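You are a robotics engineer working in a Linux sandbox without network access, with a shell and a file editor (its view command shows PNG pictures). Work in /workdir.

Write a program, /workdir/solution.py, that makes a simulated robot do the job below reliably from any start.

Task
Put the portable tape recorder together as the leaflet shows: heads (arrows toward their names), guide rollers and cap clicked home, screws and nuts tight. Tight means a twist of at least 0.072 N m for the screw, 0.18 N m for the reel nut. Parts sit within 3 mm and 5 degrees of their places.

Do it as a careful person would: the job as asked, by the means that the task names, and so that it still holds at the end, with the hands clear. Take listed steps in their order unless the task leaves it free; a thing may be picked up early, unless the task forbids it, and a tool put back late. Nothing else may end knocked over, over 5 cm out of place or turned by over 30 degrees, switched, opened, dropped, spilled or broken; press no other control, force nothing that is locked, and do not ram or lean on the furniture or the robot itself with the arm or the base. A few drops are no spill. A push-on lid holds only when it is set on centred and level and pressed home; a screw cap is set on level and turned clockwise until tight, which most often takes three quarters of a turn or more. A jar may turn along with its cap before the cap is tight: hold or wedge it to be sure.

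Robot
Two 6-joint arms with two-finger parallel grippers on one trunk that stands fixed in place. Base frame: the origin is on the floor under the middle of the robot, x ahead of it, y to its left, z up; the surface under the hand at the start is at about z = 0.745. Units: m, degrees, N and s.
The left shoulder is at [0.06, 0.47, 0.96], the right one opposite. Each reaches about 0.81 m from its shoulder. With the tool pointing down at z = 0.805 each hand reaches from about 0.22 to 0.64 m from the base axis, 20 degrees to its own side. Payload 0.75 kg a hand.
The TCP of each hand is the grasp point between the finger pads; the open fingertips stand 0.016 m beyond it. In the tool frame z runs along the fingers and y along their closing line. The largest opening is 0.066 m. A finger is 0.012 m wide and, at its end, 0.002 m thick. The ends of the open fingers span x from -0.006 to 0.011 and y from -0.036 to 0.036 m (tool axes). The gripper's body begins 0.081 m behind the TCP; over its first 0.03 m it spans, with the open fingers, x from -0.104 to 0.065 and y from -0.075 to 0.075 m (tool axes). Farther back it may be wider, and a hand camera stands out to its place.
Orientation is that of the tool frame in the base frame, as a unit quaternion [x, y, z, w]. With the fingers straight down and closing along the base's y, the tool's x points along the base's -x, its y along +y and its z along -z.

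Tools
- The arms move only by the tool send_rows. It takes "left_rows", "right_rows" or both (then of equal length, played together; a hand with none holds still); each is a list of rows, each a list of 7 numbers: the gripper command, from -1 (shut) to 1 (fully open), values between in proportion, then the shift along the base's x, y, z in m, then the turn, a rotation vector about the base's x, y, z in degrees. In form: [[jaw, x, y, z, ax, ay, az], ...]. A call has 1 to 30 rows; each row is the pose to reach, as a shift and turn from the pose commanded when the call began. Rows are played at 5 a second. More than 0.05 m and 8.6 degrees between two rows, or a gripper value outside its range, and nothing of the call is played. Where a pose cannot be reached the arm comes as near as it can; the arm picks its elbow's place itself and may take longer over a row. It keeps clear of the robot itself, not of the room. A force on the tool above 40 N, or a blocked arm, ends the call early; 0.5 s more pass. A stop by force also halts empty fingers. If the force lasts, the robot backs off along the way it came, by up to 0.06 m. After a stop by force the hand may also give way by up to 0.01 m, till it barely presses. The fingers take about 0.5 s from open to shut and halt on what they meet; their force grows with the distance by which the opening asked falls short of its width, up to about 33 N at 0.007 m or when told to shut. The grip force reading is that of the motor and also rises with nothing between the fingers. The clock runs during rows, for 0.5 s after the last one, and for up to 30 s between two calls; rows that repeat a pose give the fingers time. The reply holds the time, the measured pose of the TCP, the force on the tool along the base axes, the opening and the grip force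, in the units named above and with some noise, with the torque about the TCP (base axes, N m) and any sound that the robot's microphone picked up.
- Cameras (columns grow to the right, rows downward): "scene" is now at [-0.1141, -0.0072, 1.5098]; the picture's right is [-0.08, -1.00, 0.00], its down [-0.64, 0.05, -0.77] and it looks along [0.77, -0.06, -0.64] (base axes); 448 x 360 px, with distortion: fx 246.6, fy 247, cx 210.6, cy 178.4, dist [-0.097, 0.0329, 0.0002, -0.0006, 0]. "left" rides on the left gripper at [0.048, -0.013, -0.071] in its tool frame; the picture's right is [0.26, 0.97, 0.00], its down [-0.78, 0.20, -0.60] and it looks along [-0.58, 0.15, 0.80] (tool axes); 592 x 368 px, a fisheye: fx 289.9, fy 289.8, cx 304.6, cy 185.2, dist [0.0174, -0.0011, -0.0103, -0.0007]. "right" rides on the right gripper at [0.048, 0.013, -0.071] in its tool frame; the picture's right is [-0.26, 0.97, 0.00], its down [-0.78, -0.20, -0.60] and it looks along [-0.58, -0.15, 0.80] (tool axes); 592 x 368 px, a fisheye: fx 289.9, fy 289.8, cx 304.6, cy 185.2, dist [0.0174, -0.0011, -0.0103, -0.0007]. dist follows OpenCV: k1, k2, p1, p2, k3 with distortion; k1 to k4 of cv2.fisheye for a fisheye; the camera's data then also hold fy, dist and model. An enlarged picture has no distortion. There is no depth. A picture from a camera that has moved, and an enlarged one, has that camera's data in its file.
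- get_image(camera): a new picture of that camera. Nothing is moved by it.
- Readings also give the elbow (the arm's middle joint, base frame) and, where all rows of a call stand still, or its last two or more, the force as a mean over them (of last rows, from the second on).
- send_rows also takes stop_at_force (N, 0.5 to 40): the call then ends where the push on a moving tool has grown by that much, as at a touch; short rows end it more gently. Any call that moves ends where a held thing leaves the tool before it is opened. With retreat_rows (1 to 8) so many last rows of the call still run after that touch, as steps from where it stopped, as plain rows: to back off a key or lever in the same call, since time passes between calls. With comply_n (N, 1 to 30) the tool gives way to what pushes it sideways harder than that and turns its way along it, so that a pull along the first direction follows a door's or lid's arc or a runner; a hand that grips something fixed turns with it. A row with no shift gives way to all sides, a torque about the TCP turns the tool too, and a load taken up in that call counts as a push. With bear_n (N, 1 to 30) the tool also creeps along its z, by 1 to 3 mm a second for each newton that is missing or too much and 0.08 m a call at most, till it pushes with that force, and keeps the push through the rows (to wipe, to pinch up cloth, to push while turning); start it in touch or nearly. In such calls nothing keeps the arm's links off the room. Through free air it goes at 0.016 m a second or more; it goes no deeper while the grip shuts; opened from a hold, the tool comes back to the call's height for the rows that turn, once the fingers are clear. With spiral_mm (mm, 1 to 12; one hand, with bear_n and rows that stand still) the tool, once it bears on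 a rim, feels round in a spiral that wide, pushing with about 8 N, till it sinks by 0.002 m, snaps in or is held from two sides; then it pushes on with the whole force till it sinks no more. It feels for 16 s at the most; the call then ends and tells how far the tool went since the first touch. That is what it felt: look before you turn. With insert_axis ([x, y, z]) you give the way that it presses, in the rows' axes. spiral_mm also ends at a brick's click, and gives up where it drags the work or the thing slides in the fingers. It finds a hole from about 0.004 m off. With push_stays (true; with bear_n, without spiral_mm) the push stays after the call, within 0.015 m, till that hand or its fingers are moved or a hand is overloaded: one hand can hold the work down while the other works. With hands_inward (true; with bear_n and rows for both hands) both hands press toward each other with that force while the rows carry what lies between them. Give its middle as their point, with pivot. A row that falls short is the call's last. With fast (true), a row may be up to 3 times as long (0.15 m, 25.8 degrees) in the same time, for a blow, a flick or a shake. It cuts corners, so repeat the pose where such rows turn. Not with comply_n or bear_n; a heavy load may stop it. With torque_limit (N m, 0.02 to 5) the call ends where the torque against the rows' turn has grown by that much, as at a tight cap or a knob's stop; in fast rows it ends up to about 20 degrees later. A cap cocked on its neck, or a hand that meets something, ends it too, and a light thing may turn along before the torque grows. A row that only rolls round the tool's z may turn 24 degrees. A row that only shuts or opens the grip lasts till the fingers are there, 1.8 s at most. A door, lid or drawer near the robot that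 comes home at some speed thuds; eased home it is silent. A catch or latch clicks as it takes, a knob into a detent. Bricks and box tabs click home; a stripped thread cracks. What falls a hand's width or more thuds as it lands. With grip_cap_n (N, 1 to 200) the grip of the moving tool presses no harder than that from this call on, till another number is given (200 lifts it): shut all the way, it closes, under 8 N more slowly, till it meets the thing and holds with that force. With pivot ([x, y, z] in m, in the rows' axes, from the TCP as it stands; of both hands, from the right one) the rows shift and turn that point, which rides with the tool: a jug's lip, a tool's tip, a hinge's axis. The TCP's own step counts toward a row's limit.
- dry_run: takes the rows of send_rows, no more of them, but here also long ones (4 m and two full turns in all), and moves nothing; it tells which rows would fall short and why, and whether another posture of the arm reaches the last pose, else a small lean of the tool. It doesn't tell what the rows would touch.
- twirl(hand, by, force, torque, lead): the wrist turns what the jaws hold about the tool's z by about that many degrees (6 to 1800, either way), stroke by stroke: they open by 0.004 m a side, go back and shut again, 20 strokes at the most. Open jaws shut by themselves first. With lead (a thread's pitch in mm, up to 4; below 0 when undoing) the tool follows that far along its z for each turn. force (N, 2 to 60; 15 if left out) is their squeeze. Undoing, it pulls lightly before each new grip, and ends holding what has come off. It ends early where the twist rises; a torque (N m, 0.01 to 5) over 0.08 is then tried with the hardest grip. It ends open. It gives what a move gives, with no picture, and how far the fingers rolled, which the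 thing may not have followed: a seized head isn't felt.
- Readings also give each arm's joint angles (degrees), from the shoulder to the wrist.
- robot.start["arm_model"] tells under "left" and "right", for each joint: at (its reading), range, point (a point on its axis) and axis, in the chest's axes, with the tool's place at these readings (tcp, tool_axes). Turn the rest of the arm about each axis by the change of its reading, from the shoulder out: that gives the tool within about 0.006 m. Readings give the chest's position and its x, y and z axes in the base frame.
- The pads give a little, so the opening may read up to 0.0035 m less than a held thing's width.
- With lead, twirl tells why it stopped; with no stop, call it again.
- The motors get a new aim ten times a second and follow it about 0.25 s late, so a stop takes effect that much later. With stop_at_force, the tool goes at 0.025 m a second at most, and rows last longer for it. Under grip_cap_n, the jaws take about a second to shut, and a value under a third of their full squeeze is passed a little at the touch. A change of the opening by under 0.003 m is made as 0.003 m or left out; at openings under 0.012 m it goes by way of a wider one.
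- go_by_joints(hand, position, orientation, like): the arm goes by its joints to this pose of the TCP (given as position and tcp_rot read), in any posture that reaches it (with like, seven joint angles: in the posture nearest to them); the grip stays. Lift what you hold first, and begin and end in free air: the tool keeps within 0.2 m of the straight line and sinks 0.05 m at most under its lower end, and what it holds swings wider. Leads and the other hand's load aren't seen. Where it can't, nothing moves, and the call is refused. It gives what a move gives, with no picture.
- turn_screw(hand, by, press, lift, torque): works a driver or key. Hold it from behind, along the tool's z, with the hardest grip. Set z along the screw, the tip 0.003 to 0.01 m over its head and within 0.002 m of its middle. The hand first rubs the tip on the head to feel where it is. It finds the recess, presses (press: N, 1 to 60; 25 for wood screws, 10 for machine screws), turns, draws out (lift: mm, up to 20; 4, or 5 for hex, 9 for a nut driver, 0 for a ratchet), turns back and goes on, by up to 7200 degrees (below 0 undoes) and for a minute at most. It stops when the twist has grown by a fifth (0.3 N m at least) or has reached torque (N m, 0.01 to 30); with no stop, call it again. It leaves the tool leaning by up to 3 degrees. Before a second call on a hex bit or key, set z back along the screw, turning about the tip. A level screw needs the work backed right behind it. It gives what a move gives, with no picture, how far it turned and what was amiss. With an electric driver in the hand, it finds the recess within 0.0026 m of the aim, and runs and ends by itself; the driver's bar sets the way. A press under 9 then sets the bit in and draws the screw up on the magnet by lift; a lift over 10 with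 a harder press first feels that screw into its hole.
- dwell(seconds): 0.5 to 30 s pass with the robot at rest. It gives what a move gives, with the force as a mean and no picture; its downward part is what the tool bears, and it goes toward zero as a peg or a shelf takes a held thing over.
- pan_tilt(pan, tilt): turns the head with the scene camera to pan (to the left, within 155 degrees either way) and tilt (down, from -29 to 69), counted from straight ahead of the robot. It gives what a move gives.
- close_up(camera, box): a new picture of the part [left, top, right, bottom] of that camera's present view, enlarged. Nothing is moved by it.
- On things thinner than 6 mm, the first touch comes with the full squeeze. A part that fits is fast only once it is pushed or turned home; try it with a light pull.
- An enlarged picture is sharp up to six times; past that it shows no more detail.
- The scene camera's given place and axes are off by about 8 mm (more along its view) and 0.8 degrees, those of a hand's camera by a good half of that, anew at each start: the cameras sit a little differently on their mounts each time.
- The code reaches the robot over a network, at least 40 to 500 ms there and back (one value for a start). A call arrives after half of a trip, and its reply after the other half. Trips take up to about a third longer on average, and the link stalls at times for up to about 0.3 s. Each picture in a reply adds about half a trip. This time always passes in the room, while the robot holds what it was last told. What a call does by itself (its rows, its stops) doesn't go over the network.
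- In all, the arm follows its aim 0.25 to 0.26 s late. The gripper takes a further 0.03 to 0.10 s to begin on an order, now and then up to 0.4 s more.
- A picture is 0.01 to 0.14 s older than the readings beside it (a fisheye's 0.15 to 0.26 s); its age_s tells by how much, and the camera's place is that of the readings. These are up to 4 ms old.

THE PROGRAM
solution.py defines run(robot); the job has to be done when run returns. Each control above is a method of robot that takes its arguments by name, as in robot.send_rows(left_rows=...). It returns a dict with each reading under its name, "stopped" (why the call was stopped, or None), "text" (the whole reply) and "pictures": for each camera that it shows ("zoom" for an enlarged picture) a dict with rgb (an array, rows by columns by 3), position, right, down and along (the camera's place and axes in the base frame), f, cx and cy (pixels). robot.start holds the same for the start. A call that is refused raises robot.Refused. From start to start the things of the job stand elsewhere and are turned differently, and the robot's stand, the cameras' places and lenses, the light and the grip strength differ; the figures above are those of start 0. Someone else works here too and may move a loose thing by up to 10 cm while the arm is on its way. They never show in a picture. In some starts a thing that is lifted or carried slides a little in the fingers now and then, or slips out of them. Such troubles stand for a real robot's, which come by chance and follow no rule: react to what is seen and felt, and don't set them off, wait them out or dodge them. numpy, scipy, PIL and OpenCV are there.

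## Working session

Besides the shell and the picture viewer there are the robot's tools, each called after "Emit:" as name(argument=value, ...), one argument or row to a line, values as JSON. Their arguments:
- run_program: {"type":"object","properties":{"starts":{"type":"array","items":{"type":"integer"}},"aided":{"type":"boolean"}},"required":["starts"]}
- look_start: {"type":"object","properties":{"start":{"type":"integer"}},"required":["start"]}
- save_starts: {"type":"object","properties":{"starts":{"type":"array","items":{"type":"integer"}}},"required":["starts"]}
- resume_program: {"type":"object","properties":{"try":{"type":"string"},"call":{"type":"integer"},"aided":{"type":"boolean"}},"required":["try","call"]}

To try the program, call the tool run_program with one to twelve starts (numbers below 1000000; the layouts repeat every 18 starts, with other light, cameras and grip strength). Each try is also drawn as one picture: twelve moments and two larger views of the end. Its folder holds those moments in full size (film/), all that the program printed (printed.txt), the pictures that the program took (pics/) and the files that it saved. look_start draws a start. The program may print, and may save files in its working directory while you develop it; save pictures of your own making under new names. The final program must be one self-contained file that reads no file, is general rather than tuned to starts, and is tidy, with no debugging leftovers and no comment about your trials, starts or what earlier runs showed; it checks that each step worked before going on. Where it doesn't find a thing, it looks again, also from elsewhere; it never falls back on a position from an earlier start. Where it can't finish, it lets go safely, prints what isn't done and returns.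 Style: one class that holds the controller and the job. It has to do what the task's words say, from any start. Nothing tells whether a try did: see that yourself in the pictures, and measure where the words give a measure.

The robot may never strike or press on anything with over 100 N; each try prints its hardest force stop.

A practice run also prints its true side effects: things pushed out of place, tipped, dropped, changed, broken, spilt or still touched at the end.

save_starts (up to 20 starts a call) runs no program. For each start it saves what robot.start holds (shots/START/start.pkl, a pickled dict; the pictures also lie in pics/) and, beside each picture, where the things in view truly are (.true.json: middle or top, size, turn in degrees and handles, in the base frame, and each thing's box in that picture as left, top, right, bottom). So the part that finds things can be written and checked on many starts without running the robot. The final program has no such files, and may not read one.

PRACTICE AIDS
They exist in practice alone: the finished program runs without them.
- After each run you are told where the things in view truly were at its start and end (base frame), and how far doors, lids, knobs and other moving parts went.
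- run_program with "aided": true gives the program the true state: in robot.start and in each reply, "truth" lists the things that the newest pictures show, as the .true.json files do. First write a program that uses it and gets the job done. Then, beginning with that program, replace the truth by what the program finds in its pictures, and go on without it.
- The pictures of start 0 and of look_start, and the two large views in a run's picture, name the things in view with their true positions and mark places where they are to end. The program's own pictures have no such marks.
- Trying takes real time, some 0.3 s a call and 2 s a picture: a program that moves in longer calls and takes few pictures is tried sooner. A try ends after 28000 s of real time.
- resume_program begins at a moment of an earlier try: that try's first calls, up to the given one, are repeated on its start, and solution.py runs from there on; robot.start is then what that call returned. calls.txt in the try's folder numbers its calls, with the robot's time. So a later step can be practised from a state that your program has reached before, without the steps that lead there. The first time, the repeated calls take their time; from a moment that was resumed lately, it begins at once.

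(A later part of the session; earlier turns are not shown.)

```bash
cd /workdir; cat dev/src/d_plan.py; cat dev/harness.py
```

```text
# ---------------------------------------------------------------- choosing grasps
# A relief is a map of the heights of everything on the table, in cells of a millimetre.

LEANS, TURNS = np.arange(-140, 141, 5), np.arange(-240, 241, 10)
PAD_MIDDLE, PAD_HALF, FINGERTIP = 2.9, 5, 16
CLICK = 32  # N
PARKING_SPOTS = [(0.42, 0), (0.33, 0), (0.36, 0.14), (0.36, -0.14), (0.42, 0.3), (0.42, -0.3)]


def cells(points):
    return ((points[..., :2] - MAP_CORNER) / MM).astype(np.int32).clip(0, np.array(MAP_SIZE) - 1)


def heights_at(relief, points):
    cell = cells(points)
    return relief[cell[..., 0], cell[..., 1]]


def reliefs_of(floor, shape):
    """The relief with its things grown by 1, 4 and 12 mm."""
    relief = floor.copy()
    for body in sorted(lumps(shape), key=lambda body: body.points[:, 2].max()):
        cv2.fillConvexPoly(relief, cv2.convexHull(cells(body.points)[:, ::-1].copy()), float(body.points[:, 2].max()))
    return [cv2.dilate(relief, cv2.getStructuringElement(cv2.MORPH_ELLIPSE, (2 * grown + 1,) * 2)) for grown in (1, 4, 12)]


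def headroom(relief, poses, points):
    """For each pose, how far (mm) the lowest of some points that ride with it stays above a relief."""
    lowest = []
    for some in np.array_split(np.float32(poses), len(poses) // 1000 + 1):
        spots = np.float32(points) @ some[:, :3, :3].transpose(0, 2, 1) + some[:, None, :3, 3]
        lowest.append((spots[..., 2] - heights_at(relief, spots)).min(1))
    return np.concatenate(lowest) / MM


def tools_for(holds, leans, room, bite=9):
    """Tool poses that take holds with the middle of the pads, or nearer their lower corner where room (mm) is short,
    and no farther than `bite` from the fingertips."""
    tools = holds @ leaning(0, leans)
    sine, cosine = tools[..., 2, 0], np.maximum(-tools[..., 2, 2], 0.3)
    inset = np.minimum(PAD_HALF, 0.5 * room / np.maximum(abs(sine), 1e-3))
    x, z = PAD_MIDDLE - np.sign(sine) * (PAD_HALF - inset), FINGERTIP - np.minimum((room - inset * abs(sine)) / cosine, bite)
    tools[..., :3, 3] -= (x[..., None] * tools[..., :3, 0] + z[..., None] * tools[..., :3, 2]) * MM
    return tools


def rise_for(tools, relief, gap):
    """How far (mm) tool poses must be raised for the fingertips to clear a relief."""
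    return np.maximum(-headroom(relief, tools, hand_points(gap)[0]), 0)


def tool_costs(hand, tools, reliefs, gap, give=1, push=0):
    """How bad tool poses are for an arm, if they may be raised by `give` mm over what stands around; infinite if unfit."""
    flat = tools.reshape(-1, 4, 4)
    costs = ramp(180 - tilt_of(flat), 5, 61) + np.where(abs(flat[:, 2, 1]) < 0.25, 0, np.inf)
    able = np.isfinite(costs)
    costs[able] += strain(hand, flat[able], push)
    able = np.isfinite(costs)
    flat, body = flat[able], hand_points(gap)[1]
    needed, wished = (rise_for(flat, relief, gap) for relief in reliefs[:2])
    spare = [headroom(relief, flat, body) + wished.clip(max=give) for relief in reliefs]
    costs[able] += (np.where((needed > give) | (spare[0] < 1), np.inf, 0.15 * needed) + 0.1 * wished.clip(max=8)
                    + ((15 - spare[1]).clip(0, 25) / 12) ** 2 + 0.5 * (spare[2] < 3))
    return costs.reshape(tools.shape[:-2])


def copies(part, pose):
    """The poses that are the same as one, for a part that is symmetric about its axis."""
    return pose @ turn("z", np.arange(0, 360, part.period if abs(pose[2, 2]) > 0.9 else 360))


def nearest_copy(part, pose, other):
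    alike = copies(part, pose)
    return alike[np.einsum("kij,ij->k", alike[:, :3, :3], other[:3, :3]).argmax()]


def grasp_costs(part, poses, reliefs, give=1, push=0):
    """Costs by pose, hand, hold and lean."""
    tools = tools_for((poses[:, None] @ part.holds)[:, :, None], LEANS, part.room, part.bite)
    return np.stack([tool_costs(hand, tools, reliefs, part.width + 9, give, push) for hand in HANDS], 1)


def seat_costs(seat, recorder, reliefs):
    """The poses in which a part may go onto its seat, in the recorder's frame, and their costs by grasp."""
    part, yaws = KINDS[seat.name], np.arange(0, 360, 10 if seat.name != "head cover" else 360)
    goals = seat.pose @ turn("z", yaws)
    costs = grasp_costs(part, recorder @ shift(z=seat.rest * (seat.task == "screw")) @ goals, reliefs,
                        push=CLICK * (seat.task == "click"))
    if seat.task == "screw":
        costs = np.max([np.roll(costs, back, 0) for back in range(6)], 0)
    elif seat.task == "click" and part.period == 360:
        askew = abs(wrapped(yaws))[:, None, None, None]
        costs += np.where(askew <= 10, 0.15 * askew, 14 + askew / 100) + 1.5 * (LEANS > 0)
    return goals, costs


def within_reach(recorder, floor):
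    """Whether the hands can serve all seats of a recorder that stands so with some ease."""
    shape = placed(RECORDER.shape, recorder)
    for each in SEATS:
        if seat_costs(each, recorder, reliefs_of(floor, shape))[1].min() > 3.5:
            return False
        shape += placed(KINDS[each.name].shape, recorder @ each.pose)
    return True


def pin_grasps(recorder, reliefs):
    """The best pair of pins to tow the recorder by: a grasp for each hand, in the recorder's frame."""
    options = []
    for x, y, height in PIN_PAIRS:
        total, grasps = 0, {}
        for hand, side in zip(HANDS, np.sign(recorder[1, 0]) * np.array([1, -1])):
            holds = shift(side * x, y, height) @ turn("z", np.arange(0, 360, 10))
            tools = tools_for(holds[:, None], LEANS, height - 4, 14).reshape(-1, 4, 4)
            costs = tool_costs(hand, recorder @ tools, reliefs, 24)
            grasps[hand], total = tools[costs.argmin()], total + costs.min()
        options.append(SimpleNamespace(cost=total, grasps=grasps))
    return min(options, key=lambda option: option.cost)


def footprint(part):
    """Points all through a part."""
    points = []
    for body in lumps(part.shape):
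        points += [np.linspace(body.points.mean(0), corner, 2 + int(part.radius / 0.008)) for corner in body.points]
    return np.unique((np.vstack(points) / 0.004).round() * 0.004, axis=0)


def parking_poses(part, relief, bare, toppled=False):
    """Ways to put a part down on the bare table or on the deck: for each of some spots and rests, one for each turn.
    A round part that has toppled may be put down on its side."""
    rests = part.rests + [each for each in part.perches if toppled and part.period < 90 and abs(each[2, 2]) < 0.1]
    grid = np.stack(np.mgrid[0.25:0.66:0.008, -0.44:0.44:0.008], -1).reshape(-1, 2)
    yaws, points, groups = np.arange(0, 360, 15), footprint(part), []
    for height, anchors in ((TABLE, PARKING_SPOTS), (TABLE + DECK, PARKING_SPOTS[:1])):
        even = abs(relief - height) < MM
        space = np.minimum(cv2.distanceTransform(np.uint8(even), cv2.DIST_L2, 3) - 10,
                           cv2.distanceTransform(np.uint8(bare | (height > TABLE)), cv2.DIST_L2, 3) - 12)
        spots = grid[heights_at(space, grid) > 0]
        for rest in rests if len(spots) else ():
            turns = turn("z", yaws * (part.period == 360 or rest[2, 2] < 0.9)) @ rest
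            outlines = [cv2.convexHull(np.float32(carry(each, points)[:, :2]))[:, 0] for each in turns]
            clear = np.array([heights_at(space, spots[:, None] + np.vstack(np.linspace(each, np.roll(each, 1, 0), 8))).min(1)
                              for each in outlines])
            for anchor in anchors:
                merit = np.where(clear > 0, np.minimum(clear, 20) * MM, -1) - 0.2 * np.linalg.norm(spots - anchor, axis=1)
                poses = turn("z", yaws) @ rest
                poses[:, :3, 3] += np.c_[spots[merit.argmax(1)], np.full(len(yaws), height)]
                groups.append(poses[merit.max(1) > -0.04])
    return [each for each in groups if len(each)]


def first_leg(part, pose, goals, goal_costs, reliefs, bare=None, barred=()):
    """The first move on the cheapest way from a resting pose to one of the goals, if need be over bare spots on the table."""
    starts = copies(part, pose)
    give = min(np.ptp(carry(pose, corners_of(part.shape))[:, 2]) / MM / 2 - 1, 9)
    start_costs = grasp_costs(part, starts, reliefs, give)
    for leg in barred:
        start_costs[:, HANDS.index(leg.hand), :, abs(LEANS - leg.lean) < 8] += 1.5
    ends, end_costs = goals, goal_costs
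    if bare is not None and (start_costs.min(0) + goal_costs.min(0)).min() > 3:
        groups = parking_poses(part, reliefs[0], bare, pose[2, 2] < 0.9)
        spots = np.concatenate(groups or [np.zeros((0, 4, 4))])
        costs = grasp_costs(part, spots, reliefs) + 2.0 * (spots[:, 2, 3] > TABLE + DECK / 2)[:, None, None, None]
        leaving = np.concatenate([np.broadcast_to(block.min(0), block.shape) if part.period < 90 and abs(each[0, 2, 2]) > 0.9
                                  else block for each, block in zip(groups, np.split(costs, np.cumsum([len(g) for g in groups])))]
                                 or [costs])
        ends = np.concatenate([goals, spots])
        for _ in range(3):
            onward = (leaving + end_costs.min(0)).min((1, 2, 3)) + 2.5
            end_costs = np.concatenate([goal_costs, costs + onward[:, None, None, None]])
    totals = start_costs.min(0) + end_costs.min(0)
    hand, hold, lean = np.unravel_index(totals.argmin(), totals.shape)
    start, end = (each[:, hand, hold, lean].argmin() for each in (start_costs, end_costs))
    rise = rise_for(tools_for(starts[start] @ part.holds[hold], LEANS[[lean]], part.room, part.bite), reliefs[1], part.width + 9)[0]
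    return SimpleNamespace(cost=totals.min(), rise=min(rise, give), hand=HANDS[hand], hold=part.holds[hold], lean=LEANS[lean],
                           start=starts[start], end=ends[end], last=end < len(goals))


def best_stroke(part, pose, reliefs, penalty, anywhere):
    """The hand, grasp and turn (degrees) that turn a fitted part best, with a penalty for each of the TURNS."""
    costs = grasp_costs(part, pose @ turn("z", np.arange(0, 360, 10)), reliefs, push=CLICK * (not anywhere))
    back, forth = (np.maximum.accumulate([np.roll(costs, -way * step, 0) for step in range(25)]) for way in (-1, 1))
    totals = np.concatenate([back[:0:-1], forth])[:, :36 if anywhere else 1] + penalty[:, None, None, None, None]
    by, start, hand, hold, lean = np.unravel_index(totals.argmin(), totals.shape)
    return SimpleNamespace(cost=totals.min(), hand=HANDS[hand], by=TURNS[by],
                           grasp=tools_for(turn("z", 10 * start) @ part.holds[hold], LEANS[lean], part.room, part.bite))
"""dev only: logging wrappers round the program"""
import os,traceback,builtins,resource
from dbg import *
START=int(os.getcwd().split('start')[-1]) if 'start' in os.getcwd() else -1
F=open('log.txt','w') if START>=0 else sys.stdout
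CALLS=[];N=[0];A=[None];FITS=[];VIEW=[None];LIMIT=dict(time=9e9,mishaps=99);MIS=[];TRUTH=[[]]
class Enough(Exception): pass
def say(*a):
    t=A[0].reply.get('time_s',0) if A[0] else 0
    print('%6.0f'%t,*[round(float(x),2) if isinstance(x,(float,np.floating)) else x.round(1) if isinstance(x,np.ndarray) and abs(x).max()>1 else x for x in a],file=F,flush=True)
def mmdeg(s): return (np.array(s)*[1e3,1e3,1e3,57.3,57.3,57.3]).round(1)
def save(im,tag):
    N[0]+=1;n=f'v{N[0]:03d}_{tag}.jpg'.replace(' ','_');cv2.imwrite(n,im[...,::-1],[1,85]);return n
def wrap(name,before=None,after=None,cls=None):
    cls=cls or main.Assembler;f=getattr(cls,name)
    def g(*a,**k):
        c=before(*a,**k) if before else None
        r=f(*a,**k)
        if after: after(c,r,*a,**k)
        return r
    setattr(cls,name,g)
def flush():
    v=VIEW[0]
    if v is not None: save(v.im,getattr(v,'hand','head'));VIEW[0]=None
def keep(v,s,**k):
    pickle.dump(dict(jpg=cv2.imencode('.jpg',v.rgb[...,::-1],[1,98,cv2.IMWRITE_JPEG_SAMPLING_FACTOR,cv2.IMWRITE_JPEG_SAMPLING_FACTOR_444])[1],f=v.f,cx=v.centre[0],cy=v.centre[1],pose=v.pose,mats=s.mats,truth=TRUTH[0],things=[(t.name,t.pose,t.seat and SEATS_ID[id(t.seat)]+1,t is s.held,t.done) for t in s.things],**k),open('v%03d.pkl'%(N[0]+1),'wb'))
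SEATS_ID={id(x):i for i,x in enumerate(SEATS)}
def _look(c,v,s,*a,**k):
    flush();v.im=(np.sqrt(v.rgb/255)*255).astype(np.uint8);VIEW[0]=v;say('look',v.hand,'-> v%03d'%(N[0]+1));del FITS[:]
    keep(v,s,tool=s.tool(v.hand),gap=s.gap(v.hand),rec=s.recorder())
def _over(c,v,s):
    flush();v.im=(np.sqrt(v.rgb/255)*255).astype(np.uint8);say('overview',v.size,'-> v%03d'%(N[0]+1));keep(v,s,err=s.head_error);N[0]+=1;v.n=N[0]
def _spot(c,r,s,v): say('  spot',FITS[-1][0].score,r[:3,3]*1e3,yaw_of(r));draw(v,RECORDER.shape,r,v.im)
def _list(c,r,s,v,first):
    for t in s.things:
        draw(v,t.kind.shape,s.pose_of(t),v.im,(0,255,0) if t.seat else (255,0,0));cv2.putText(v.im,t.name[:6],tuple(np.int32(pixels(v,s.pose_of(t)[:3,3])+(15,-15)).tolist()),0,.6,(255,255,0),2)
    cv2.imwrite('v%03d_head.jpg'%v.n,v.im[...,::-1]);cv2.imwrite('v%03d_floor.png'%v.n,np.uint8(np.dstack([(s.reliefs()[0]-TABLE).clip(0,.08)*3000,(s.floor>TABLE+MM)*128,s.bare*90]))[::-2,::-2])
    say('SURVEY',len(s.things),'rec',s.recorder()[:3,3]*1e3,yaw_of(s.recorder()),'err',np.degrees(s.errors[0:6]),np.degrees(s.errors[12:18]),mmdeg(s.errors[30:]),'cpu',time.process_time(),'MB',resource.getrusage(0).ru_maxrss//1000)
def _things(c,r,v,wanted,height,*a): say('  things',height,' '.join(f'{n[:2]+n[-3:]}:{f.merit:.2f}' for n,f in r))
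_fit=main.fit
def fit_(view,shape,guess,cov,keep=4):
    t=time.process_time();r=_fit(view,shape,guess,cov,keep);FITS.append((r,mmdeg(apart(guess,r.pose)),time.process_time()-t));return r
main.fit=fit_
def _n(*a,**k): return len(FITS)
def _obs(c,r,s,view,shape,predict,least):
    f,d,t=max(FITS[c:],key=lambda f:f[0].score);say('  rec' if len(shape)>5 else '  fingers',r,' '.join('%.2f'%f[0].score for f in FITS[c:]),f.points,d)
    draw(view,shape,view.pose@predict(s.errors),VIEW[0].im,(255,0,0) if r else (255,0,255),9)
_sr=main.Assembler.sight_resting
def sight_resting(s,view,thing):
    c,n=thing.pose.copy(),len(FITS)
    try: r=_sr(s,view,thing);return r
    except Mishap: r='NO';raise
    finally:
        fs=[f[0] for f in FITS[n:] if hasattr(f[0],'colour')];f=min(fs,key=lambda f:np.linalg.norm(f.pose[:3,3]-thing.pose[:3,3])) if r!='NO' else max(fs,key=lambda f:f.colour+.8*f.score)
        say('  rest',thing.name,r,f.colour,f.score,'moved',(carry(f.pose,thing.kind.middle)-carry(c,thing.kind.middle))*1e3,'at',carry(f.pose,thing.kind.middle)*1e3,'tilt',tilt_of(f.pose));draw(view,thing.kind.shape,f.pose,view.im,(0,255,0),9)
def _held0(s,view,*a): return s.held.pose.copy(),len(FITS)
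def _held(c,r,s,view,*a):
    h=s.held;g=h.kind.holds[0][:3,3];c,n=c
    say('  held',' '.join('%.2f'%f[0].score for f in FITS[n:]),'grip at',carry(h.pose,g)*1e3,'slid',(carry(h.pose,g)-carry(c,g))*1e3,np.degrees(rotvec(h.pose[:3,:3]@c[:3,:3].T)).round(1),'gap',s.gap(view.hand));draw(view,h.kind.shape,s.tool(view.hand)@h.pose,view.im,(0,255,0),9)
def _send0(s,hand,*a,**k):
    if s.reply['time_s']>LIMIT['time']: raise Enough
    return s.arms[hand].aim.copy(),s.joints(hand)
def _send(c,r,s,hand,aims,*a,**k):
    CALLS.append(dict(hand=hand,aim0=c[0],q0=c[1],aim=aims[-1] if len(aims) else c[0],n=len(aims),q=s.joints(hand),lead=s.arms[hand].rising.copy(),F=s.reply[hand+'_ft_force'],M=s.reply[hand+'_moment'],t=s.reply['time_s'],w=s.gap(hand),stopped=r,caller=[sys._getframe(i).f_code.co_name for i in range(2,7)]))
    if r: say('  !!',r[:130],CALLS[-1]['caller'])
def _settle0(s,*a,**k): return len(CALLS)
def _settle(c,r,s,hand,goal,within,*a,**k): say('  settle',len(CALLS)-c,'calls, miss',s.tip_miss(hand,goal).round(1),'of',within,'Fz',s.reply[hand+'_ft_force'][2])
def _take0(s,thing,leg): say('TAKE',thing.name,leg.hand,'lean',leg.lean,'cost',leg.cost,'rise',leg.rise,'last',leg.last,'end',leg.end[:3,3]*1e3,round(yaw_of(leg.end)),round(tilt_of(leg.end)),'tilts',round(180-tilt_of(leg.start@leg.hold@leaning(0,leg.lean))),round(180-tilt_of(leg.end@leg.hold@leaning(0,leg.lean))),'cpu',time.process_time())
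def _grip0(s,hand,gap):
    if gap==0 and VIEW[0] is not None and len(FITS)==1 and not hasattr(FITS[0][0],'colour') and s.leg: say('  second',FITS[0][0].score,FITS[0][1]);draw(VIEW[0],THINGS[s.leg.name].shape,FITS[0][0].pose,VIEW[0].im,(0,255,0),9)
def _grip(c,r,s,hand,gap,**k): say('  grip',gap,'->',s.gap(hand),s.reply[hand+'_gripper_force'])
CUR=[None]
def off(s,hand):
    P=inv(s.recorder())@s.tool(hand)@(s.held.pose if s.held else TIP);return (P[:3,3]-CUR[0].pose[:3,3])*1e3,round(float(tilt_of(P)),1)
def _follow(c,r,s,hand,tools,gap=None,pushes=0,fast=False):
    who=sys._getframe(2).f_code.co_name
    if who in('slide','press','press_in','swing','set_home'): say('   ',who,len(tools),'push',round(float(np.max(pushes))),*off(s,hand),'F',np.round(s.reply[hand+'_ft_force']))
    if who=='tighten':
        t=s.tool(hand);say('    wind %.3f %.3f'%(s.twist_on(hand,CUR[0]),np.dot(s.reply[hand+'_moment'],-t[:3,2])),'lag',np.degrees(s.arms[hand].aim-s.joints(hand)).round(2),'gap',s.gap(hand),'h',s.height_of(s.thing_on(CUR[0])),'F',np.round(s.reply[hand+'_ft_force']))
def _creep0(s,hand,goal,*a): return len(CALLS),s.tip_miss(hand,goal).round(1)
def _creep(c,r,s,hand,goal,*a):
    if sys._getframe(2).f_code.co_name!='settle': say('    creep',r,len(CALLS)-c[0],*c[1],'|',*off(s,hand),'F',np.round(s.reply[hand+'_ft_force']))
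def _measure(c,r,s,view,t):
    f=min(FITS[c:],key=lambda f:np.linalg.norm(f[0].pose-s.pose_of(t)))[0] if r else max(FITS[c:],key=lambda f:f[0].score)[0];rec=[x for x in TRUTH[0] if 'tape' in x['name']]
    near=[x for x in TRUTH[0] if x['name']==t.name and np.linalg.norm(np.array(x['centre'])-(s.recorder()@t.seat.pose)[:3,3])<.05]
    say('  MEASURE',t.name,r,f.score,((t.pose-t.seat.pose)[:3,3]*1e3).round(1),'yaw',yaw_of(t.pose),'tilt',tilt_of(t.pose),'truth',[(round((x['centre'][2]-TABLE-DECK-t.seat.pose[2,3]-t.kind.middle[2])*1e3,1),float(wrapped(x['yaw']-rec[0]['yaw'])) if rec else None,x.get('tilt')) for x in near])
    draw(view,t.kind.shape,f.pose,view.im,(0,255,0) if r else (255,0,255),9)
def _adv0(s,seat): CUR[0]=seat;say('=====',seat.name,SEATS_ID[id(seat)],'finish' if s.thing_on(seat) else 'insert');dump(s)
def _stroke(c,r,s,t,pose,pen): say('STROKE',r.hand,r.by,'cost',r.cost,'tilt',180-tilt_of(pose@r.grasp))
def tell(*a):
    say('MISHAP' if sys.exc_info()[0] else 'PRINT',*a);builtins.print(*a)
    if sys.exc_info()[0]:
        say('   in',[f.name for f in traceback.extract_tb(sys.exc_info()[2]) if f.name!='g'] if sys.exc_info()[0] is Mishap else traceback.format_exc());MIS.append(a[0].split(':')[0])
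        if MIS.count(MIS[-1])>=LIMIT['mishaps']: raise Enough
def _side(c,r,view,pose): say('  SIDE',r,'was',round(yaw_of(pose)),'truth',[x['yaw'] for x in TRUTH[0] if x['name']=='head cover'])
def _play0(s,paths,*a): return {h:s.tool(h) for h in paths}
def _play(c,r,s,paths,*a):
    if len(paths)>1: say('TOW',r,*[x for h in paths for x in(h,((s.tool(h)-c[h])[:3,3]*1e3).round(1),'of',((paths[h][-1]-paths[h][0])[:3,3]*1e3).round(),np.round(s.reply[h+'_ft_force']),s.gap(h))])
def _berth(c,r,s): say('BERTH',*((None,) if r is None else (r[:3,3]*1e3,yaw_of(r))))
def install():
    wrap('play',_play0,_play);wrap('berth',None,_berth)
    wrap('closed_side',None,_side,main)
    main.Assembler.sight_resting=sight_resting;main.print=tell;wrap('find_things',None,_things,main)
    for n,b,a in (('look',None,_look),('overview',None,_over),('spot_recorder',None,_spot),('list_things',None,_list),('observe',_n,_obs),('sight_held',_held0,_held),('send',_send0,_send),('settle',_settle0,_settle),('take',_take0,None),('grip',_grip0,_grip),('follow',None,_follow),('creep',_creep0,_creep),('measure',_n,_measure),('advance',_adv0,None),('plan_stroke',None,_stroke)): wrap(n,b,a)
class Counting:
    def __init__(s,robot): s.r=robot;s.n=0;s.start=robot.start;s.Refused=getattr(robot,'Refused',KeyError)
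    def __getattr__(s,name):
        f=getattr(s.r,name)
        def g(**k):
            try: r=f(**k)
            except s.Refused as e: say('  REFUSED',name,str(e)[:200]);raise
            s.n+=1
            if r.get('truth') and r.get('pictures'): TRUTH[0]=r['truth']
            if name in('send_rows','go_by_joints'):
                extra=[l[:170] for l in r.get('text','').split('\n') if l and not l.startswith(('time_s','left_','right_','chest','head pan','left joints allow','right joints allow','stopped in','stops so far','truth'))]
                if extra: say('  ##',s.n,extra)
            return r
        return g
def dump(s):
    d={k:v for k,v in s.__dict__.items() if k not in('robot','floor','bare','reply','things','held','offered')};d['bare']=cv2.imencode('.png',np.uint8(s.bare))[1];d['floor']=cv2.imencode('.png',np.uint8(((s.floor-TABLE)*1e3).round().clip(0,255)))[1]
    d['things']=[dict(t.__dict__,kind=None,seat=t.seat and SEATS_ID[id(t.seat)]+1) for t in s.things]
    pickle.dump(d,open('state%04d.pkl'%s.robot.n,'wb'));say('state at call',s.robot.n)
def restore(s,path):
    d=pickle.load(open(path,'rb'));s.__dict__.update(d);s.bare=cv2.imdecode(d['bare'],0)>0;s.floor=np.float32(cv2.imdecode(d['floor'],0)*MM+TABLE);s.held=s.offered=None
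    if hasattr(s,'robot'): s.robot.n=int(path[-8:-4])
    s.things=[SimpleNamespace(**dict(t,kind=THINGS[t['name']],seat=t['seat'] and SEATS[t['seat']-1])) for t in d['things']]
def guarded(job):
    def run(robot):
        install();robot=Counting(robot);s=A[0]=main.Assembler(robot)
        try: job(s)
        except Enough: say('ENOUGH')
        except Exception: say('CRASH',traceback.format_exc())
        flush();pickle.dump(CALLS,open('calls.pkl','wb'));say('END',sum(t.done for t in s.things),'done; mishaps',len(MIS),'cpu',time.process_time(),'MB',resource.getrusage(0).ru_maxrss//1000)
    return run
def only(indices): main.LEAFLET=[x for x in ([s for s in step if SEATS_ID[id(s)] in indices] for step in LEAFLET) if x]
```

```bash
cd /workdir; cat dev/src/e_robot.py | head -c 29000
```

```text
# ---------------------------------------------------------------- the robot

LAG = np.radians([[-0.2, -1.6, -0.55, -0.12, -0.3, -0.12], [0.2, -0.5, -0.1, 0.12, -0.05, 0.12]])
LAG_RANGE = np.radians(1.3)
PLAY = np.radians([0.4, 1.0, 0.5, 0.3, 0.25, 0.25])
STIFFNESS = np.array([100, 255, 180, 60, 110, 15])
READ_SIGNS = {"left": (-1, 1, 1, -1, 1, -1), "right": (1, 1, 1, 1, 1, 1)}
TIP, TOW_LAG = shift(z=15), 11 * MM
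LEAN_BACK = {"left": frame(origin=(0.2, 0.68, 1)) @ leaning(55, 0), "right": frame(origin=(0.2, -0.68, 1)) @ leaning(-55, 0)}
OFFSETS, MOUNT = {"left": slice(0, 6), "right": slice(12, 18)}, {"left": slice(6, 12), "right": slice(18, 24)}
FLEX, PLACE = slice(24, 30), slice(30, 36)
FLEX_SPREAD = spread(0.7, 0.3)
TILE = np.array([90, 72])


class Mishap(Exception):
    """A step did not work out; the job looks again and tries anew."""


def loose_thing(name, pose, height):
    """A thing's pose is in the world while it lies about, in the tool's frame while held, and in the recorder's on its seat."""
    return SimpleNamespace(name=name, kind=THINGS[name], pose=pose, level=height, seat=None, latched=False, done=False)


def doubt_about(part, pose, millimetres, degrees):
    """The covariance, in a part's frame, of steps about its middle along and around the base's axes."""
    return seen_from(inv(pose) @ frame(origin=carry(pose, part.middle)), spread(millimetres, degrees))


def line(start, end, millimetres, degrees=7.5):
    """Evenly spaced poses from one pose (left out) to another."""
    step = apart(start, end)
    count = int(max(np.linalg.norm(step[:3]) / MM / millimetres, np.degrees(np.linalg.norm(step[3:])) / degrees)) + 1
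    return [nudged(start, step * (i + 1) / count) for i in range(count)]


def jacobian(hand, joints):
    """The tool's shift and turn, in the base's axes, for a turn of each joint."""
    tool, moved = tool_at(hand, joints), tool_at(hand, joints + 1e-5 * np.eye(6))
    return np.c_[moved[:, :3, 3] - tool[:3, 3], rotvec(moved[:, :3, :3] @ tool[:3, :3].T)].T / 1e-5


class Assembler:
    """The controller and the job."""

    def __init__(self, robot):
        self.robot, self.reply = robot, robot.start
        self.arms = {hand: SimpleNamespace(aim=self.joints(hand), lag=LAG.copy(), rising=np.ones(6, bool), jaw=1.0, parked=False,
                                           mount=inv(self.read_pose(hand)) @ camera_pose(robot.start["pictures"][hand]))
                     for hand in HANDS}
        self.mats = dict.fromkeys(HANDS + ("scene",), np.array([4.8, -0.1, -0.15]))
        self.errors, self.doubt = np.zeros(36), np.zeros((36, 36))
        self.surveyed, self.head_error, self.looked_from = None, None, np.eye(4)
        self.floor, self.bare = np.full(MAP_SIZE, TABLE, np.float32), np.zeros(MAP_SIZE, bool)
        self.things, self.refuted, self.barred = [], [], []
        self.held, self.offered, self.leg = None, None, None
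        self.snapped, self.moored = False, False

    # ---- where the hands and the recorder are

    def read_pose(self, hand):
        return frame(Rotation.from_quat(self.reply[hand + "_tcp_rot"]).as_matrix(), self.reply[hand + "_position"])

    def joints(self, hand):
        """The motors' angles, made finer than their readings with the help of the tool's pose."""
        angles = np.radians(np.delete(self.reply[hand + "_joint angles"], 2)) * READ_SIGNS[hand]
        tool, pose = tool_at(hand, angles), self.read_pose(hand)
        miss = np.r_[pose[:3, 3] - tool[:3, 3], rotvec(pose[:3, :3] @ tool[:3, :3].T)]
        weights = np.array([5, 5, 5, 0.8, 0.8, 0.8])
        gain = jacobian(hand, angles) * weights[:, None]
        return angles + np.linalg.solve(gain.T @ gain + np.eye(6), gain.T @ (miss * weights))

    def gap(self, hand):
        return self.reply[hand + "_width"] / MM

    def tool(self, hand, errors=None, joints=None):
        """Where the tool truly is, as far as the pictures have told."""
        errors = self.errors if errors is None else errors
        joints = self.joints(hand) if joints is None else joints
        return nudged(tool_at(hand, joints + errors[OFFSETS[hand]]), errors[FLEX])

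    def mount(self, hand, errors=None):
        return nudged(self.arms[hand].mount, (self.errors if errors is None else errors)[MOUNT[hand]])

    def recorder(self, errors=None):
        return nudged(self.surveyed, (self.errors if errors is None else errors)[PLACE])

    def scenery(self, *without):
        """The shapes of the recorder and of the things that lie about or are fitted, in the world."""
        return placed(lumps(RECORDER.shape), self.recorder()) + [
            body for thing in self.things if not any(thing is other for other in without)
            for body in placed(lumps(thing.kind.shape), self.pose_of(thing))]

    def landmarks(self):
        """The round parts that are home, and the shape of the recorder with them in its own frame."""
        things = [thing for thing in self.things if thing.done and thing.kind.period < 360]
        return things, RECORDER.shape + [each for thing in things for each in placed(thing.kind.shape, thing.seat.pose)
                                         if each.facing is None]

    def thing_on(self, seat):
        return next((thing for thing in self.things if thing.seat is seat), None)

    def pose_of(self, thing):
        if thing.done:
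            return self.recorder() @ thing.seat.pose @ turn("z", yaw_of(thing.pose))
        return self.recorder() @ thing.pose if thing.seat else thing.pose

    def reliefs(self, *without):
        return reliefs_of(self.floor, self.scenery(*without))

    # ---- moving

    def play(self, paths, fast=False):
        """Plays paths of poses as rows, for one hand or both; tells why the robot stopped early, if it did."""
        rows = {}
        for hand, poses in paths.items():
            poses, base = np.array(poses), tool_at(hand, self.arms[hand].aim)
            turns = np.degrees(rotvec(poses[:, :3, :3] @ base[:3, :3].T))
            jaws = np.full(len(poses), self.arms[hand].jaw)
            rows[hand + "_rows"] = np.c_[jaws, poses[:, :3, 3] - base[:3, 3], turns].round(7).tolist()
        self.reply = reply = self.robot.send_rows(**rows, fast=fast)
        self.snapped |= "snap" in reply["text"]
        for hand, poses in paths.items():
            arm = self.arms[hand]
            arm.aim, arm.parked = joints_for(hand, poses[-1]), False
            if reply["stopped"] or "out of reach" in reply["text"]:
                arm.aim = self.joints(hand) + arm.lag.mean(0)
                self.swing_to(hand, arm.aim)
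        return reply["stopped"]

    def send(self, hand, aims, gap=None, fast=False):
        """Takes an arm through joint aims, after setting the fingers if asked."""
        arm = self.arms[hand]
        ends = tool_at(hand, np.array([arm.aim, *aims]))
        steps = [pose for start, end in zip(ends, ends[1:]) for pose in line(start, end, 48, 25 if fast else 8.4)]
        if gap is not None:
            steps, arm.jaw = [ends[0]] + steps, float(np.clip(gap / 33 - 1, -1, 1))
        for first in range(0, len(steps), 30):
            if stopped := self.play({hand: steps[first:first + 30]}, fast):
                return stopped
        return None

    def swing_to(self, hand, aim):
        """Gives an arm a new aim by its joints, whatever it was told before, if the robot finds a way there."""
        pose = tool_at(hand, aim)
        with suppress(self.robot.Refused):
            self.reply = self.robot.go_by_joints(
                hand=hand, position=pose[:3, 3].tolist(), orientation=Rotation.from_matrix(pose[:3, :3]).as_quat().tolist(),
                like=np.insert(np.degrees(aim) * READ_SIGNS[hand], 2, 0).tolist())
            self.arms[hand].aim = aim

    def follow(self, hand, tools, gap=None, pushes=0, fast=False):
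        """Takes the tool through true poses, allowing for the joints' sag and friction, and pushing down (N) if asked."""
        arm, before, aims = self.arms[hand], self.joints(hand), []
        unflexed = np.array(tools) @ inv(nudged(np.eye(4), self.errors[FLEX]))
        wanted = joints_for(hand, unflexed, SAFE_REACH) - self.errors[OFFSETS[hand]]
        for joints, push in zip(wanted, np.broadcast_to(pushes, len(wanted))):
            moves = (abs(joints - before) > np.radians(0.12)) & (push < 6)
            arm.rising, before = np.where(moves, joints > before, arm.rising), np.where(moves, joints, before)
            aims.append(joints + np.where(arm.rising, arm.lag[1], arm.lag[0]) - jacobian(hand, joints)[2] * push / STIFFNESS)
        return self.send(hand, aims, gap, fast)

    def glide(self, hand, tools, gap=None, fast=False):
        """Follows poses through free air."""
        stopped = self.follow(hand, tools, gap, fast=fast)
        if stopped:
            raise Mishap(stopped)
        self.learn_lag(hand)

    def touching(self, hand):
        return self.reply[hand + "_ft_force"][2] > 5.5

    def learn_lag(self, hand):
        """Notes how far the joints rest behind their aims. Only the shoulder's lag is learnt for each direction apart."""
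        if not self.touching(hand):
            arm = self.arms[hand]
            change = arm.aim - self.joints(hand) - np.where(arm.rising, arm.lag[1], arm.lag[0])
            arm.lag += change
            arm.lag[int(not arm.rising[1]), 1] -= change[1]
            arm.lag = arm.lag.clip(LAG - LAG_RANGE, LAG + LAG_RANGE)

    def nudge(self, hand, goal):
        """A small, slow step toward a pose. The large joints turn back only for a good reason; the wrist makes up for them."""
        arm, tool = self.arms[hand], self.tool(hand)
        gain, tip = jacobian(hand, self.joints(hand)), (tool @ TIP)[:3, 3]
        gain[:3] += np.cross(gain[3:].T, tip - tool[:3, 3]).T
        miss = np.r_[(goal @ TIP)[:3, 3] - tip, rotvec(goal[:3, :3] @ tool[:3, :3].T)]
        weights, large, options = np.array([1000, 1000, 800, 50, 50, 30]), np.arange(6) < 3, []
        for flips in np.ndindex(2, 2, 2, 1, 1, 1):
            rising = arm.rising ^ np.bool_(flips)
            found = lsq_linear(np.vstack([gain * weights[:, None], 40 * np.eye(6)]), np.r_[miss * weights, np.zeros(6)],
                               (np.where(large & rising, 0, -1), np.where(large & ~rising, 0, 1)), "bvls")
            options.append((found.cost + 0.3 * sum(flips), found.x))
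        step = 0.9 * min(options, key=lambda option: option[0])[1]
        back = (abs(step) > np.radians(0.03)) & ((step > 0) != arm.rising)
        arm.rising = arm.rising ^ back
        step += 0.7 * back * np.sign(step) * PLAY
        stopped = self.send(hand, [arm.aim + step])
        if stopped:
            raise Mishap(stopped)

    def tip_miss(self, hand, goal):
        return ((self.tool(hand) - goal) @ TIP)[:3, 3] / MM

    def creep(self, hand, goal, within, tries=6):
        """Nudges the fingertips to within so many millimetres of a pose, but no lower than what they meet."""
        for _ in range(tries):
            miss = self.tip_miss(hand, goal)
            blocked = max(miss[2], 0) * self.touching(hand)
            if np.hypot(*miss[:2]) < within and abs(miss[2] - blocked) < max(1.5 * within, 1.2):
                return True
            self.nudge(hand, shift(z=blocked) @ goal)
        return False

    def settle(self, hand, goal, within, pace=12, gap=None):
        """Brings the fingertips down to a pose, as exactly as asked if friction allows."""
        for _ in range(2):
            step = apart(self.tool(hand), goal)
            if np.linalg.norm(step[:3]) > 4.5 * MM or np.linalg.norm(step[3:]) > np.radians(1.5) or gap:
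                above = shift(z=1.5) @ goal
                detour = [shift(z=5) @ above] if self.tool(hand)[2, 3] < above[2, 3] + MM else []
                self.glide(hand, line(self.tool(hand), (detour + [above])[0], pace) + [above] * len(detour), gap)
            there, gap = self.creep(hand, goal, within), None
            self.learn_lag(hand)
            if there:
                break
        if np.linalg.norm(self.tip_miss(hand, goal)) > 12:
            raise Mishap("the hand is held up")

    def travel(self, hand, goal, gap=None, alone=True):
        """Up, across and down to a pose, clear of everything on the way."""
        if alone:
            self.park(HANDS[hand == "left"])
        here = self.tool(hand)
        first, last = joints_for(hand, here), joints_for(hand, goal)
        count = int(max(np.linalg.norm(goal[:3, 3] - here[:3, 3]) / 0.04, np.degrees(np.linalg.norm(last - first)) / 9)) + 2
        shares = np.linspace(0, 1, count + 1)
        shares = 0.5 * shares + 0.25 * (1 - np.cos(np.pi * shares))
        path = tool_at(hand, first + shares[:, None] * (last - first))
        path[:, :3, 3] = here[:3, 3] + shares[:, None] * (goal[:3, 3] - here[:3, 3])
        points = np.vstack(hand_points(50) + ((carry(self.held.pose, footprint(self.held.kind)),) if self.held else ()))
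        fine = np.array([[nudged(a, share * apart(a, b)) for share in np.linspace(0, 1, 6)] for a, b in zip(path, path[1:])])
        rise = (22 - headroom(self.reliefs(self.held)[2], fine.reshape(-1, 4, 4), points)).reshape(count, -1) * MM
        needed = np.where(rise > 0, fine[..., 2, 3] + rise, 0).max(1)
        rows_away = abs(np.arange(count + 1)[:, None] - np.arange(count) - 0.5)
        path[:, 2, 3] = np.maximum(path[:, 2, 3], (needed - 0.025 * np.maximum(rows_away - 2.5, 0)).max(1))
        self.glide(hand, line(here, path[0], 25) + list(path[1:]) + line(path[-1], goal, 20), gap)

    def park(self, hand):
        """Takes an arm out of the other's way and out of the head camera's view."""
        arm, goal = self.arms[hand], joints_for(hand, LEAN_BACK[hand])
        if not arm.parked:
            here = self.tool(hand)
            if here[2, 3] < 0.98:
                self.follow(hand, line(here, frame(origin=(0, 0, 1 - here[2, 3])) @ here, 40))
            self.swing_to(hand, goal)
            if abs(self.joints(hand) - goal).max() > 0.15:
                self.send(hand, np.linspace(arm.aim, goal, 21)[1:])
                self.swing_to(hand, goal)
            arm.lag, arm.parked = LAG.copy(), True

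    def lift(self, hand, by):
        self.glide(hand, line(self.tool(hand), shift(z=by) @ self.tool(hand), 7))

    def grip(self, hand, gap):
        self.send(hand, [], gap)

    # ---- looking with a hand's camera

    def look(self, hand, box=(140, 0, 470, 330)):
        """A view from a resting hand. What the arm's flex was elsewhere is forgotten as it moves on."""
        self.send(hand, [self.arms[hand].aim])
        picture = self.robot.close_up(camera=hand, box=list(box))["pictures"]["zoom"]
        step, self.looked_from = apart(self.looked_from, self.tool(hand)), self.tool(hand)
        kept = np.exp(-np.linalg.norm(step[:3]) / 0.12 - np.linalg.norm(step[3:]) / 0.7)
        self.errors[FLEX] *= kept
        self.doubt[FLEX] *= kept
        self.doubt[:, FLEX] *= kept
        self.doubt[FLEX, FLEX] += (1 - kept ** 2) * FLEX_SPREAD
        self.doubt[PLACE, PLACE] += spread((0.1, 0.1, 0), (0, 0, 0.02))
        view = make_view(picture, np.eye(4))
        view.hand = hand
        return self.restated(view)

    def paint(self, view, camera, on_deck=False):
        mat = mat_tint(view)
        if mat is not None:
            self.mats[camera] = mat
        add_paints(view, self.mats[camera], silhouette(view, placed(DECK_TOP, self.recorder())) if on_deck else None)

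    def restated(self, view, *without):
        """The view with the camera's pose as now believed, and with all that can hide things from it but those given."""
        tool = self.tool(view.hand)
        view.pose = tool @ self.mount(view.hand)
        view.screens = placed(fingers_shape(self.gap(view.hand), 75, 1), tool)
        for thing in self.things:
            if not any(thing is other for other in without):
                if thing is self.held:
                    view.screens += placed(lumps(thing.kind.shape), tool @ thing.pose)
                elif thing.seat:
                    view.screens += placed(lumps(thing.kind.shape), self.pose_of(thing))
        return view

    def observe(self, view, shape, predict, least):
        """Corrects the errors' estimate by where a shape, predicted from them in the camera's frame, shows in a view.
        Where it shows poorly, the estimate may be worse than thought, or the recorder may have been pushed."""
        guess, pushed, best = predict(self.errors), np.zeros((36, 36)), None
        gain = np.array([apart(guess, predict(self.errors + step)) for step in 1e-5 * np.eye(36)]).T / 1e-5
        pushed[PLACE, PLACE] = spread((8, 8, 0), (0, 0, 2.5))
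        for doubt, needed in ((self.doubt, 0), (2 * self.doubt, 0), (self.doubt + pushed, 0.7)):
            covariance = gain @ doubt @ gain.T + spread(0.15, 0.08)
            wide = best or np.trace(covariance[3:, 3:]) > np.radians(0.75) ** 2
            found = fit(view, shape, view.pose @ guess, covariance, 8 if wide else 0)
            if not best or found.score > max(best[0].score + 0.1, needed):
                best = found, doubt, covariance
            if best[0].score > 0.68:
                break
        found, doubt, covariance = best
        if found.score < least:
            return False
        spreads = doubt @ gain.T
        self.errors = self.errors + spreads @ np.linalg.solve(covariance, apart(view.pose @ guess, found.pose))
        self.doubt = doubt - spreads @ np.linalg.solve(np.eye(6) + found.information @ covariance, found.information) @ spreads.T
        return True

    def sight_recorder(self, view, least=0.4):
        hand, joints, (things, shape) = view.hand, self.joints(view.hand), self.landmarks()
        return self.observe(self.restated(view, *things), shape, lambda errors: inv(
            self.tool(hand, errors, joints) @ self.mount(hand, errors)) @ self.recorder(errors), least)

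    def sight_fingers(self, view):
        """The black fingers show best in a picture whose bright parts are flattened."""
        dark = make_view(dict(rgb=np.minimum(view.rgb, np.uint8(np.percentile(view.rgb, 60) * 0.6)), f=view.f,
                              cx=view.centre[0], cy=view.centre[1]), view.pose)
        return self.observe(dark, fingers_shape(self.gap(view.hand)), lambda errors: inv(self.mount(view.hand, errors)), 0.8)

    def hover(self, hand, point, side=0, lean=-30, backs=(110, 150, 190)):
        """Holds the open hand so that its camera looks at a point."""
        outward = np.degrees(np.arctan2(*(point - SHOULDER[hand])[1::-1]))
        options = np.array([frame(origin=point) @ leaning(outward + side + 180 * (lean < 0) + veer, np.sign(lean) * tilt)
                            @ turn("y", -20) @ shift(z=-back) @ turn("y", 20)
                            for veer in (0, -15, 15) for tilt in abs(lean) + np.array([0, 10, 20, 30]) for back in backs])
        costs = tool_costs(hand, options, self.reliefs(), 66) + 0.015 * np.arange(len(options))
        if not np.isfinite(costs.min()):
            raise Mishap("a place to look from is out of reach")
        self.travel(hand, options[costs.argmin()], 66)

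    def calibrate(self, hand):
        """Learns the camera's mount from the fingers, and the joints' offsets from the recorder seen in several postures."""
        middle, sights = self.recorder()[:3, 3] + (-0.04, 0.05 if hand == "left" else -0.05, 0), 0
        for side, lean in ((0, -30), (35, 25), (-35, -40)):
            self.hover(hand, middle, side, lean)
            view = self.look(hand, (120, 0, 488, 368))
            self.sight_fingers(view)
            sights += self.sight_recorder(view, 0.55)
        if sights < 2:
            raise Mishap(f"the {hand} camera does not make out the recorder")

    # ---- surveying the table

    def overview(self):
        """One sharp picture of the table from the head, with the arms out of its way."""
        for hand in HANDS:
            self.park(hand)
        picture = self.robot.get_image(camera="scene")["pictures"]["scene"]
        whole = make_view(picture, camera_pose(picture))
        spots = pixels(whole, level(oblong(190, 850, -560, 600), TABLE / MM)).clip(0, whole.size)
        columns, rows = (np.linspace(low, high - tile, int(np.ceil((high - low - 4) / (tile - 4)))).astype(int).tolist()
                         for low, high, tile in zip(spots.min(0), spots.max(0), TILE))
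        picture = stitch([self.robot.close_up(camera="scene", box=[x, y, *(TILE + (x, y)).tolist()])["pictures"]["zoom"]
                          for y in rows for x in columns])
        view = make_view(picture, camera_pose(picture))
        self.paint(view, "scene")
        view.table = table_mask(view)
        blank(view, ~view.table)
        return view

    def spot_recorder(self, view):
        """The recorder's pose as the head's camera has it."""
        shape = self.landmarks()[1]
        if self.head_error is not None:
            found = fit(view, shape, inv(self.head_error) @ self.recorder(), spread((6, 6, 0.3), (0.05, 0.05, 2)), 6)
            if found.score > 0.6:
                return found.pose
        found = find_recorder(view)
        if not found or found.score < 0.45:
            raise Mishap("the recorder is not to be seen")
        return found.pose

    def learn_robot(self, view, seen):
        """Starts the estimate of all errors afresh from a first sight of the recorder."""
        self.errors, self.doubt = np.zeros(36), np.zeros((36, 36))
        self.surveyed = frame(righted(seen)[:3, :3], ground(view, pixels(view, seen[:3, 3]), TABLE + DECK))
        self.doubt[PLACE, PLACE] = spread((14, 14, 1), (0.1, 0.1, 1.5))
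        for hand in HANDS:
            self.doubt[OFFSETS[hand], OFFSETS[hand]] = np.diag(np.radians([0.5, 0.5, 0.5, 1.5, 1.5, 3.5]) ** 2)
            self.doubt[MOUNT[hand], MOUNT[hand]] = spread((3.5, 3.5, 6), 0.6)
        for hand in HANDS:
            self.calibrate(hand)

    def survey(self):
        """Finds the recorder and all loose things anew. The first time, it has the arms calibrated on the recorder."""
        self.things = [thing for thing in self.things if thing.seat]
        view = self.overview()
        seen, first = self.spot_recorder(view), self.head_error is None
        if first:
            self.learn_robot(view, seen)
        else:
            moved = apart(self.recorder(), self.head_error @ seen) * (1, 1, 0, 0, 0, 1)
            if np.linalg.norm(moved[:2]) > 6 * MM or abs(moved[5]) > np.radians(2):
                self.surveyed = nudged(self.recorder(), moved) @ inv(self.recorder()) @ self.surveyed
                self.doubt[PLACE, PLACE] += spread((4, 4, 0), (0, 0, 1))
        self.head_error = self.recorder() @ inv(seen)
        view.pose = self.head_error @ view.pose
        self.list_things(view, first)

    def list_things(self, view, first):
        """Lists the parts that are still to be fitted. Those that do not show clearly on the table may lie on the deck."""
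        wanted, scenery = [seat.name for seat in SEATS if not self.thing_on(seat)], self.scenery()
        blank(view, silhouette(view, scenery, 3))
        found = [(name, each, TABLE) for name, each in find_things(view, wanted + list(CLUTTER), TABLE, self.refuted)]
        self.floor, self.bare = floor_of(view, view.table)
        unsure = Counter(wanted) - Counter(name for name, each, _ in found if each.merit > 1.15)
        if unsure and not first:
            self.paint(view, "scene", True)
            blank(view, ~silhouette(view, placed(DECK_TOP, self.recorder())) | silhouette(view, scenery[1:], 2))
            found += [(name, each, TABLE + DECK) for name, each in find_things(view, unsure.elements(), TABLE + DECK, self.refuted)]
        wanted += CLUTTER
        for name, each, height in sorted(found, key=lambda option: -option[1].merit):
            if name in wanted:
                wanted.remove(name)
                self.things.append(loose_thing(name, each.pose, height))

    def search(self, name):
        """Looks for a part with the hands' cameras, where the head's may not see it."""
        x, y, _ = self.recorder()[:3, 3]
        beside = [(x + ahead, y + side * aside) for side in (1, -1) for ahead, aside in ((0, 0.24), (0.16, 0.12))]
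        for spot in beside[:2] + [(0.29, aside) for aside in (0.35, 0.17, 0, -0.17, -0.35)] + beside[2:]:
            hand = HANDS[int(spot[1] < 0)]
            with suppress(Mishap):
                self.hover(hand, np.r_[spot, TABLE], backs=(180, 220))
                view = self.look(hand, (130, 0, 480, 350))
                self.paint(view, hand)
                blank(view, silhouette(view, view.screens + self.scenery(), 8))
                for _, found in find_things(view, [name], TABLE, self.refuted):
                    if found.merit > 1.1:
                        self.things.append(loose_thing(name, found.pose, TABLE))
                        return
        raise Mishap(f"the {name} is nowhere to be seen")

    # ---- taking and placing

    def sight_resting(self, view, thing):
        """Finds a loose thing in a hand's view, near where it was last seen; False if it lies otherwise than thought."""
        part, before, others = thing.kind, thing.pose, self.scenery(thing)
        self.paint(view, view.hand, thing.level > TABLE)
        blank(view, silhouette(view, view.screens) | silhouette(view, others) & ~silhouette(view, placed(part.shape, before), 25))
        view.screens += others
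        if part.radius > 0.05:
            found = fit(view, part.shape, before, doubt_about(part, before, (5, 5, 1.5), (0.5, 0.5, 4)), 6)
            found.colour = match(view, part, [found.pose], 0)[0][0]
        else:
            place = np.r_[carry(before, part.middle)[:2], thing.level]
            found = find(view, part, part.rests + part.perches, place, 0.02, ((2, 2, 1.5), (0.5, 0.5, 6)), 0, before)
        in_place = np.linalg.norm(carry(found.pose, part.middle) - carry(before, part.middle)) < 6 * MM
        if found.colour + found.score < (0.85 if in_place else 1):
            self.refuted.append((thing.name, before[:3, 3]))
            raise Mishap(f"the {thing.name} is not where it was")
        thing.pose = nearest_copy(part, found.pose, before)
        return np.degrees(np.linalg.norm(apart(before, thing.pose)[3:])) < 25

    def visit(self, thing, spot):
        """A hand's view from above a spot on the table, in which a loose thing is found anew."""
        hand = HANDS[int(spot[1] < 0)]
        self.hover(hand, spot, backs=(130, 170))
        view = self.look(hand, (110, 0, 500, 368))
        self.sight_resting(view, thing)
        return view

    def sight_cover(self, thing):
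        """Looks at the cover from beside it, to tell its open side from its closed one."""
        evidence = 0
        for spot in sorted(carry(thing.pose, [(0, side * 0.09, 0) for side in (-1, 1)]), key=lambda spot: spot[0]):
            if abs(evidence) < 0.1:
                evidence += closed_side(self.visit(thing, spot), thing.pose)
        thing.pose = thing.pose @ turn("z", 180 * (evidence < 0))

    def take(self, thing, leg):
        """Grips a resting thing as planned, after two looks from ever nearer; False if it lies otherwise than thought."""
        hand, part = leg.hand, thing.kind
        thing.pose, leg.name, self.leg = leg.start, thing.name, leg

        def grasp(back=0, up=0):
            return shift(z=up + leg.rise) @ tools_for(thing.pose @ leg.hold, leg.lean, part.room, part.bite) @ shift(z=-back)

        self.travel(hand, grasp(40, 20), min(part.width + 30, 66))
        if not self.sight_resting(self.look(hand), thing):
            return False
        self.settle(hand, grasp(10, 12), 1.5, gap=min(part.width + 9, 66))
        view = self.look(hand, (185, 40, 425, 280))
        view.screens += self.scenery(thing)
        found = fit(view, part.shape, thing.pose, doubt_about(part, thing.pose, (1, 1, 0.8), (0.5, 0.5, 1.5)), 0)
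        if found.score > 0.35:
            thing.pose = nearest_copy(part, found.pose, thing.pose)
        self.settle(hand, grasp(4, 8), 0.6)
        self.settle(hand, grasp(), 0.6, 4)
        self.grip(hand, 0)
        leg.start, thing.pose, self.held = thing.pose, inv(self.tool(hand)) @ thing.pose, thing
        thing.pose[1, 3] -= (thing.pose @ leg.hold)[1, 3]
        self.check_grip(hand, thing)
        self.lift(hand, 15)
        return True

    def holds(self, hand, thing):
        return abs(self.gap(hand) - thing.kind.width + 1.5) < 3.5 + 0.04 * thing.kind.width

    def check_grip(self, hand, thing):
        if not self.holds(hand, thing):
            raise Mishap(f"the {thing.name} is not between the fingers")

    def sight_held(self, view, loose):
        """Measures how the held thing sits between the fingers."""
        thing, tool = self.held, self.tool(view.hand)
        self.check_grip(view.hand, thing)
        self.restated(view, thing)
        for doubt in (spread((
```

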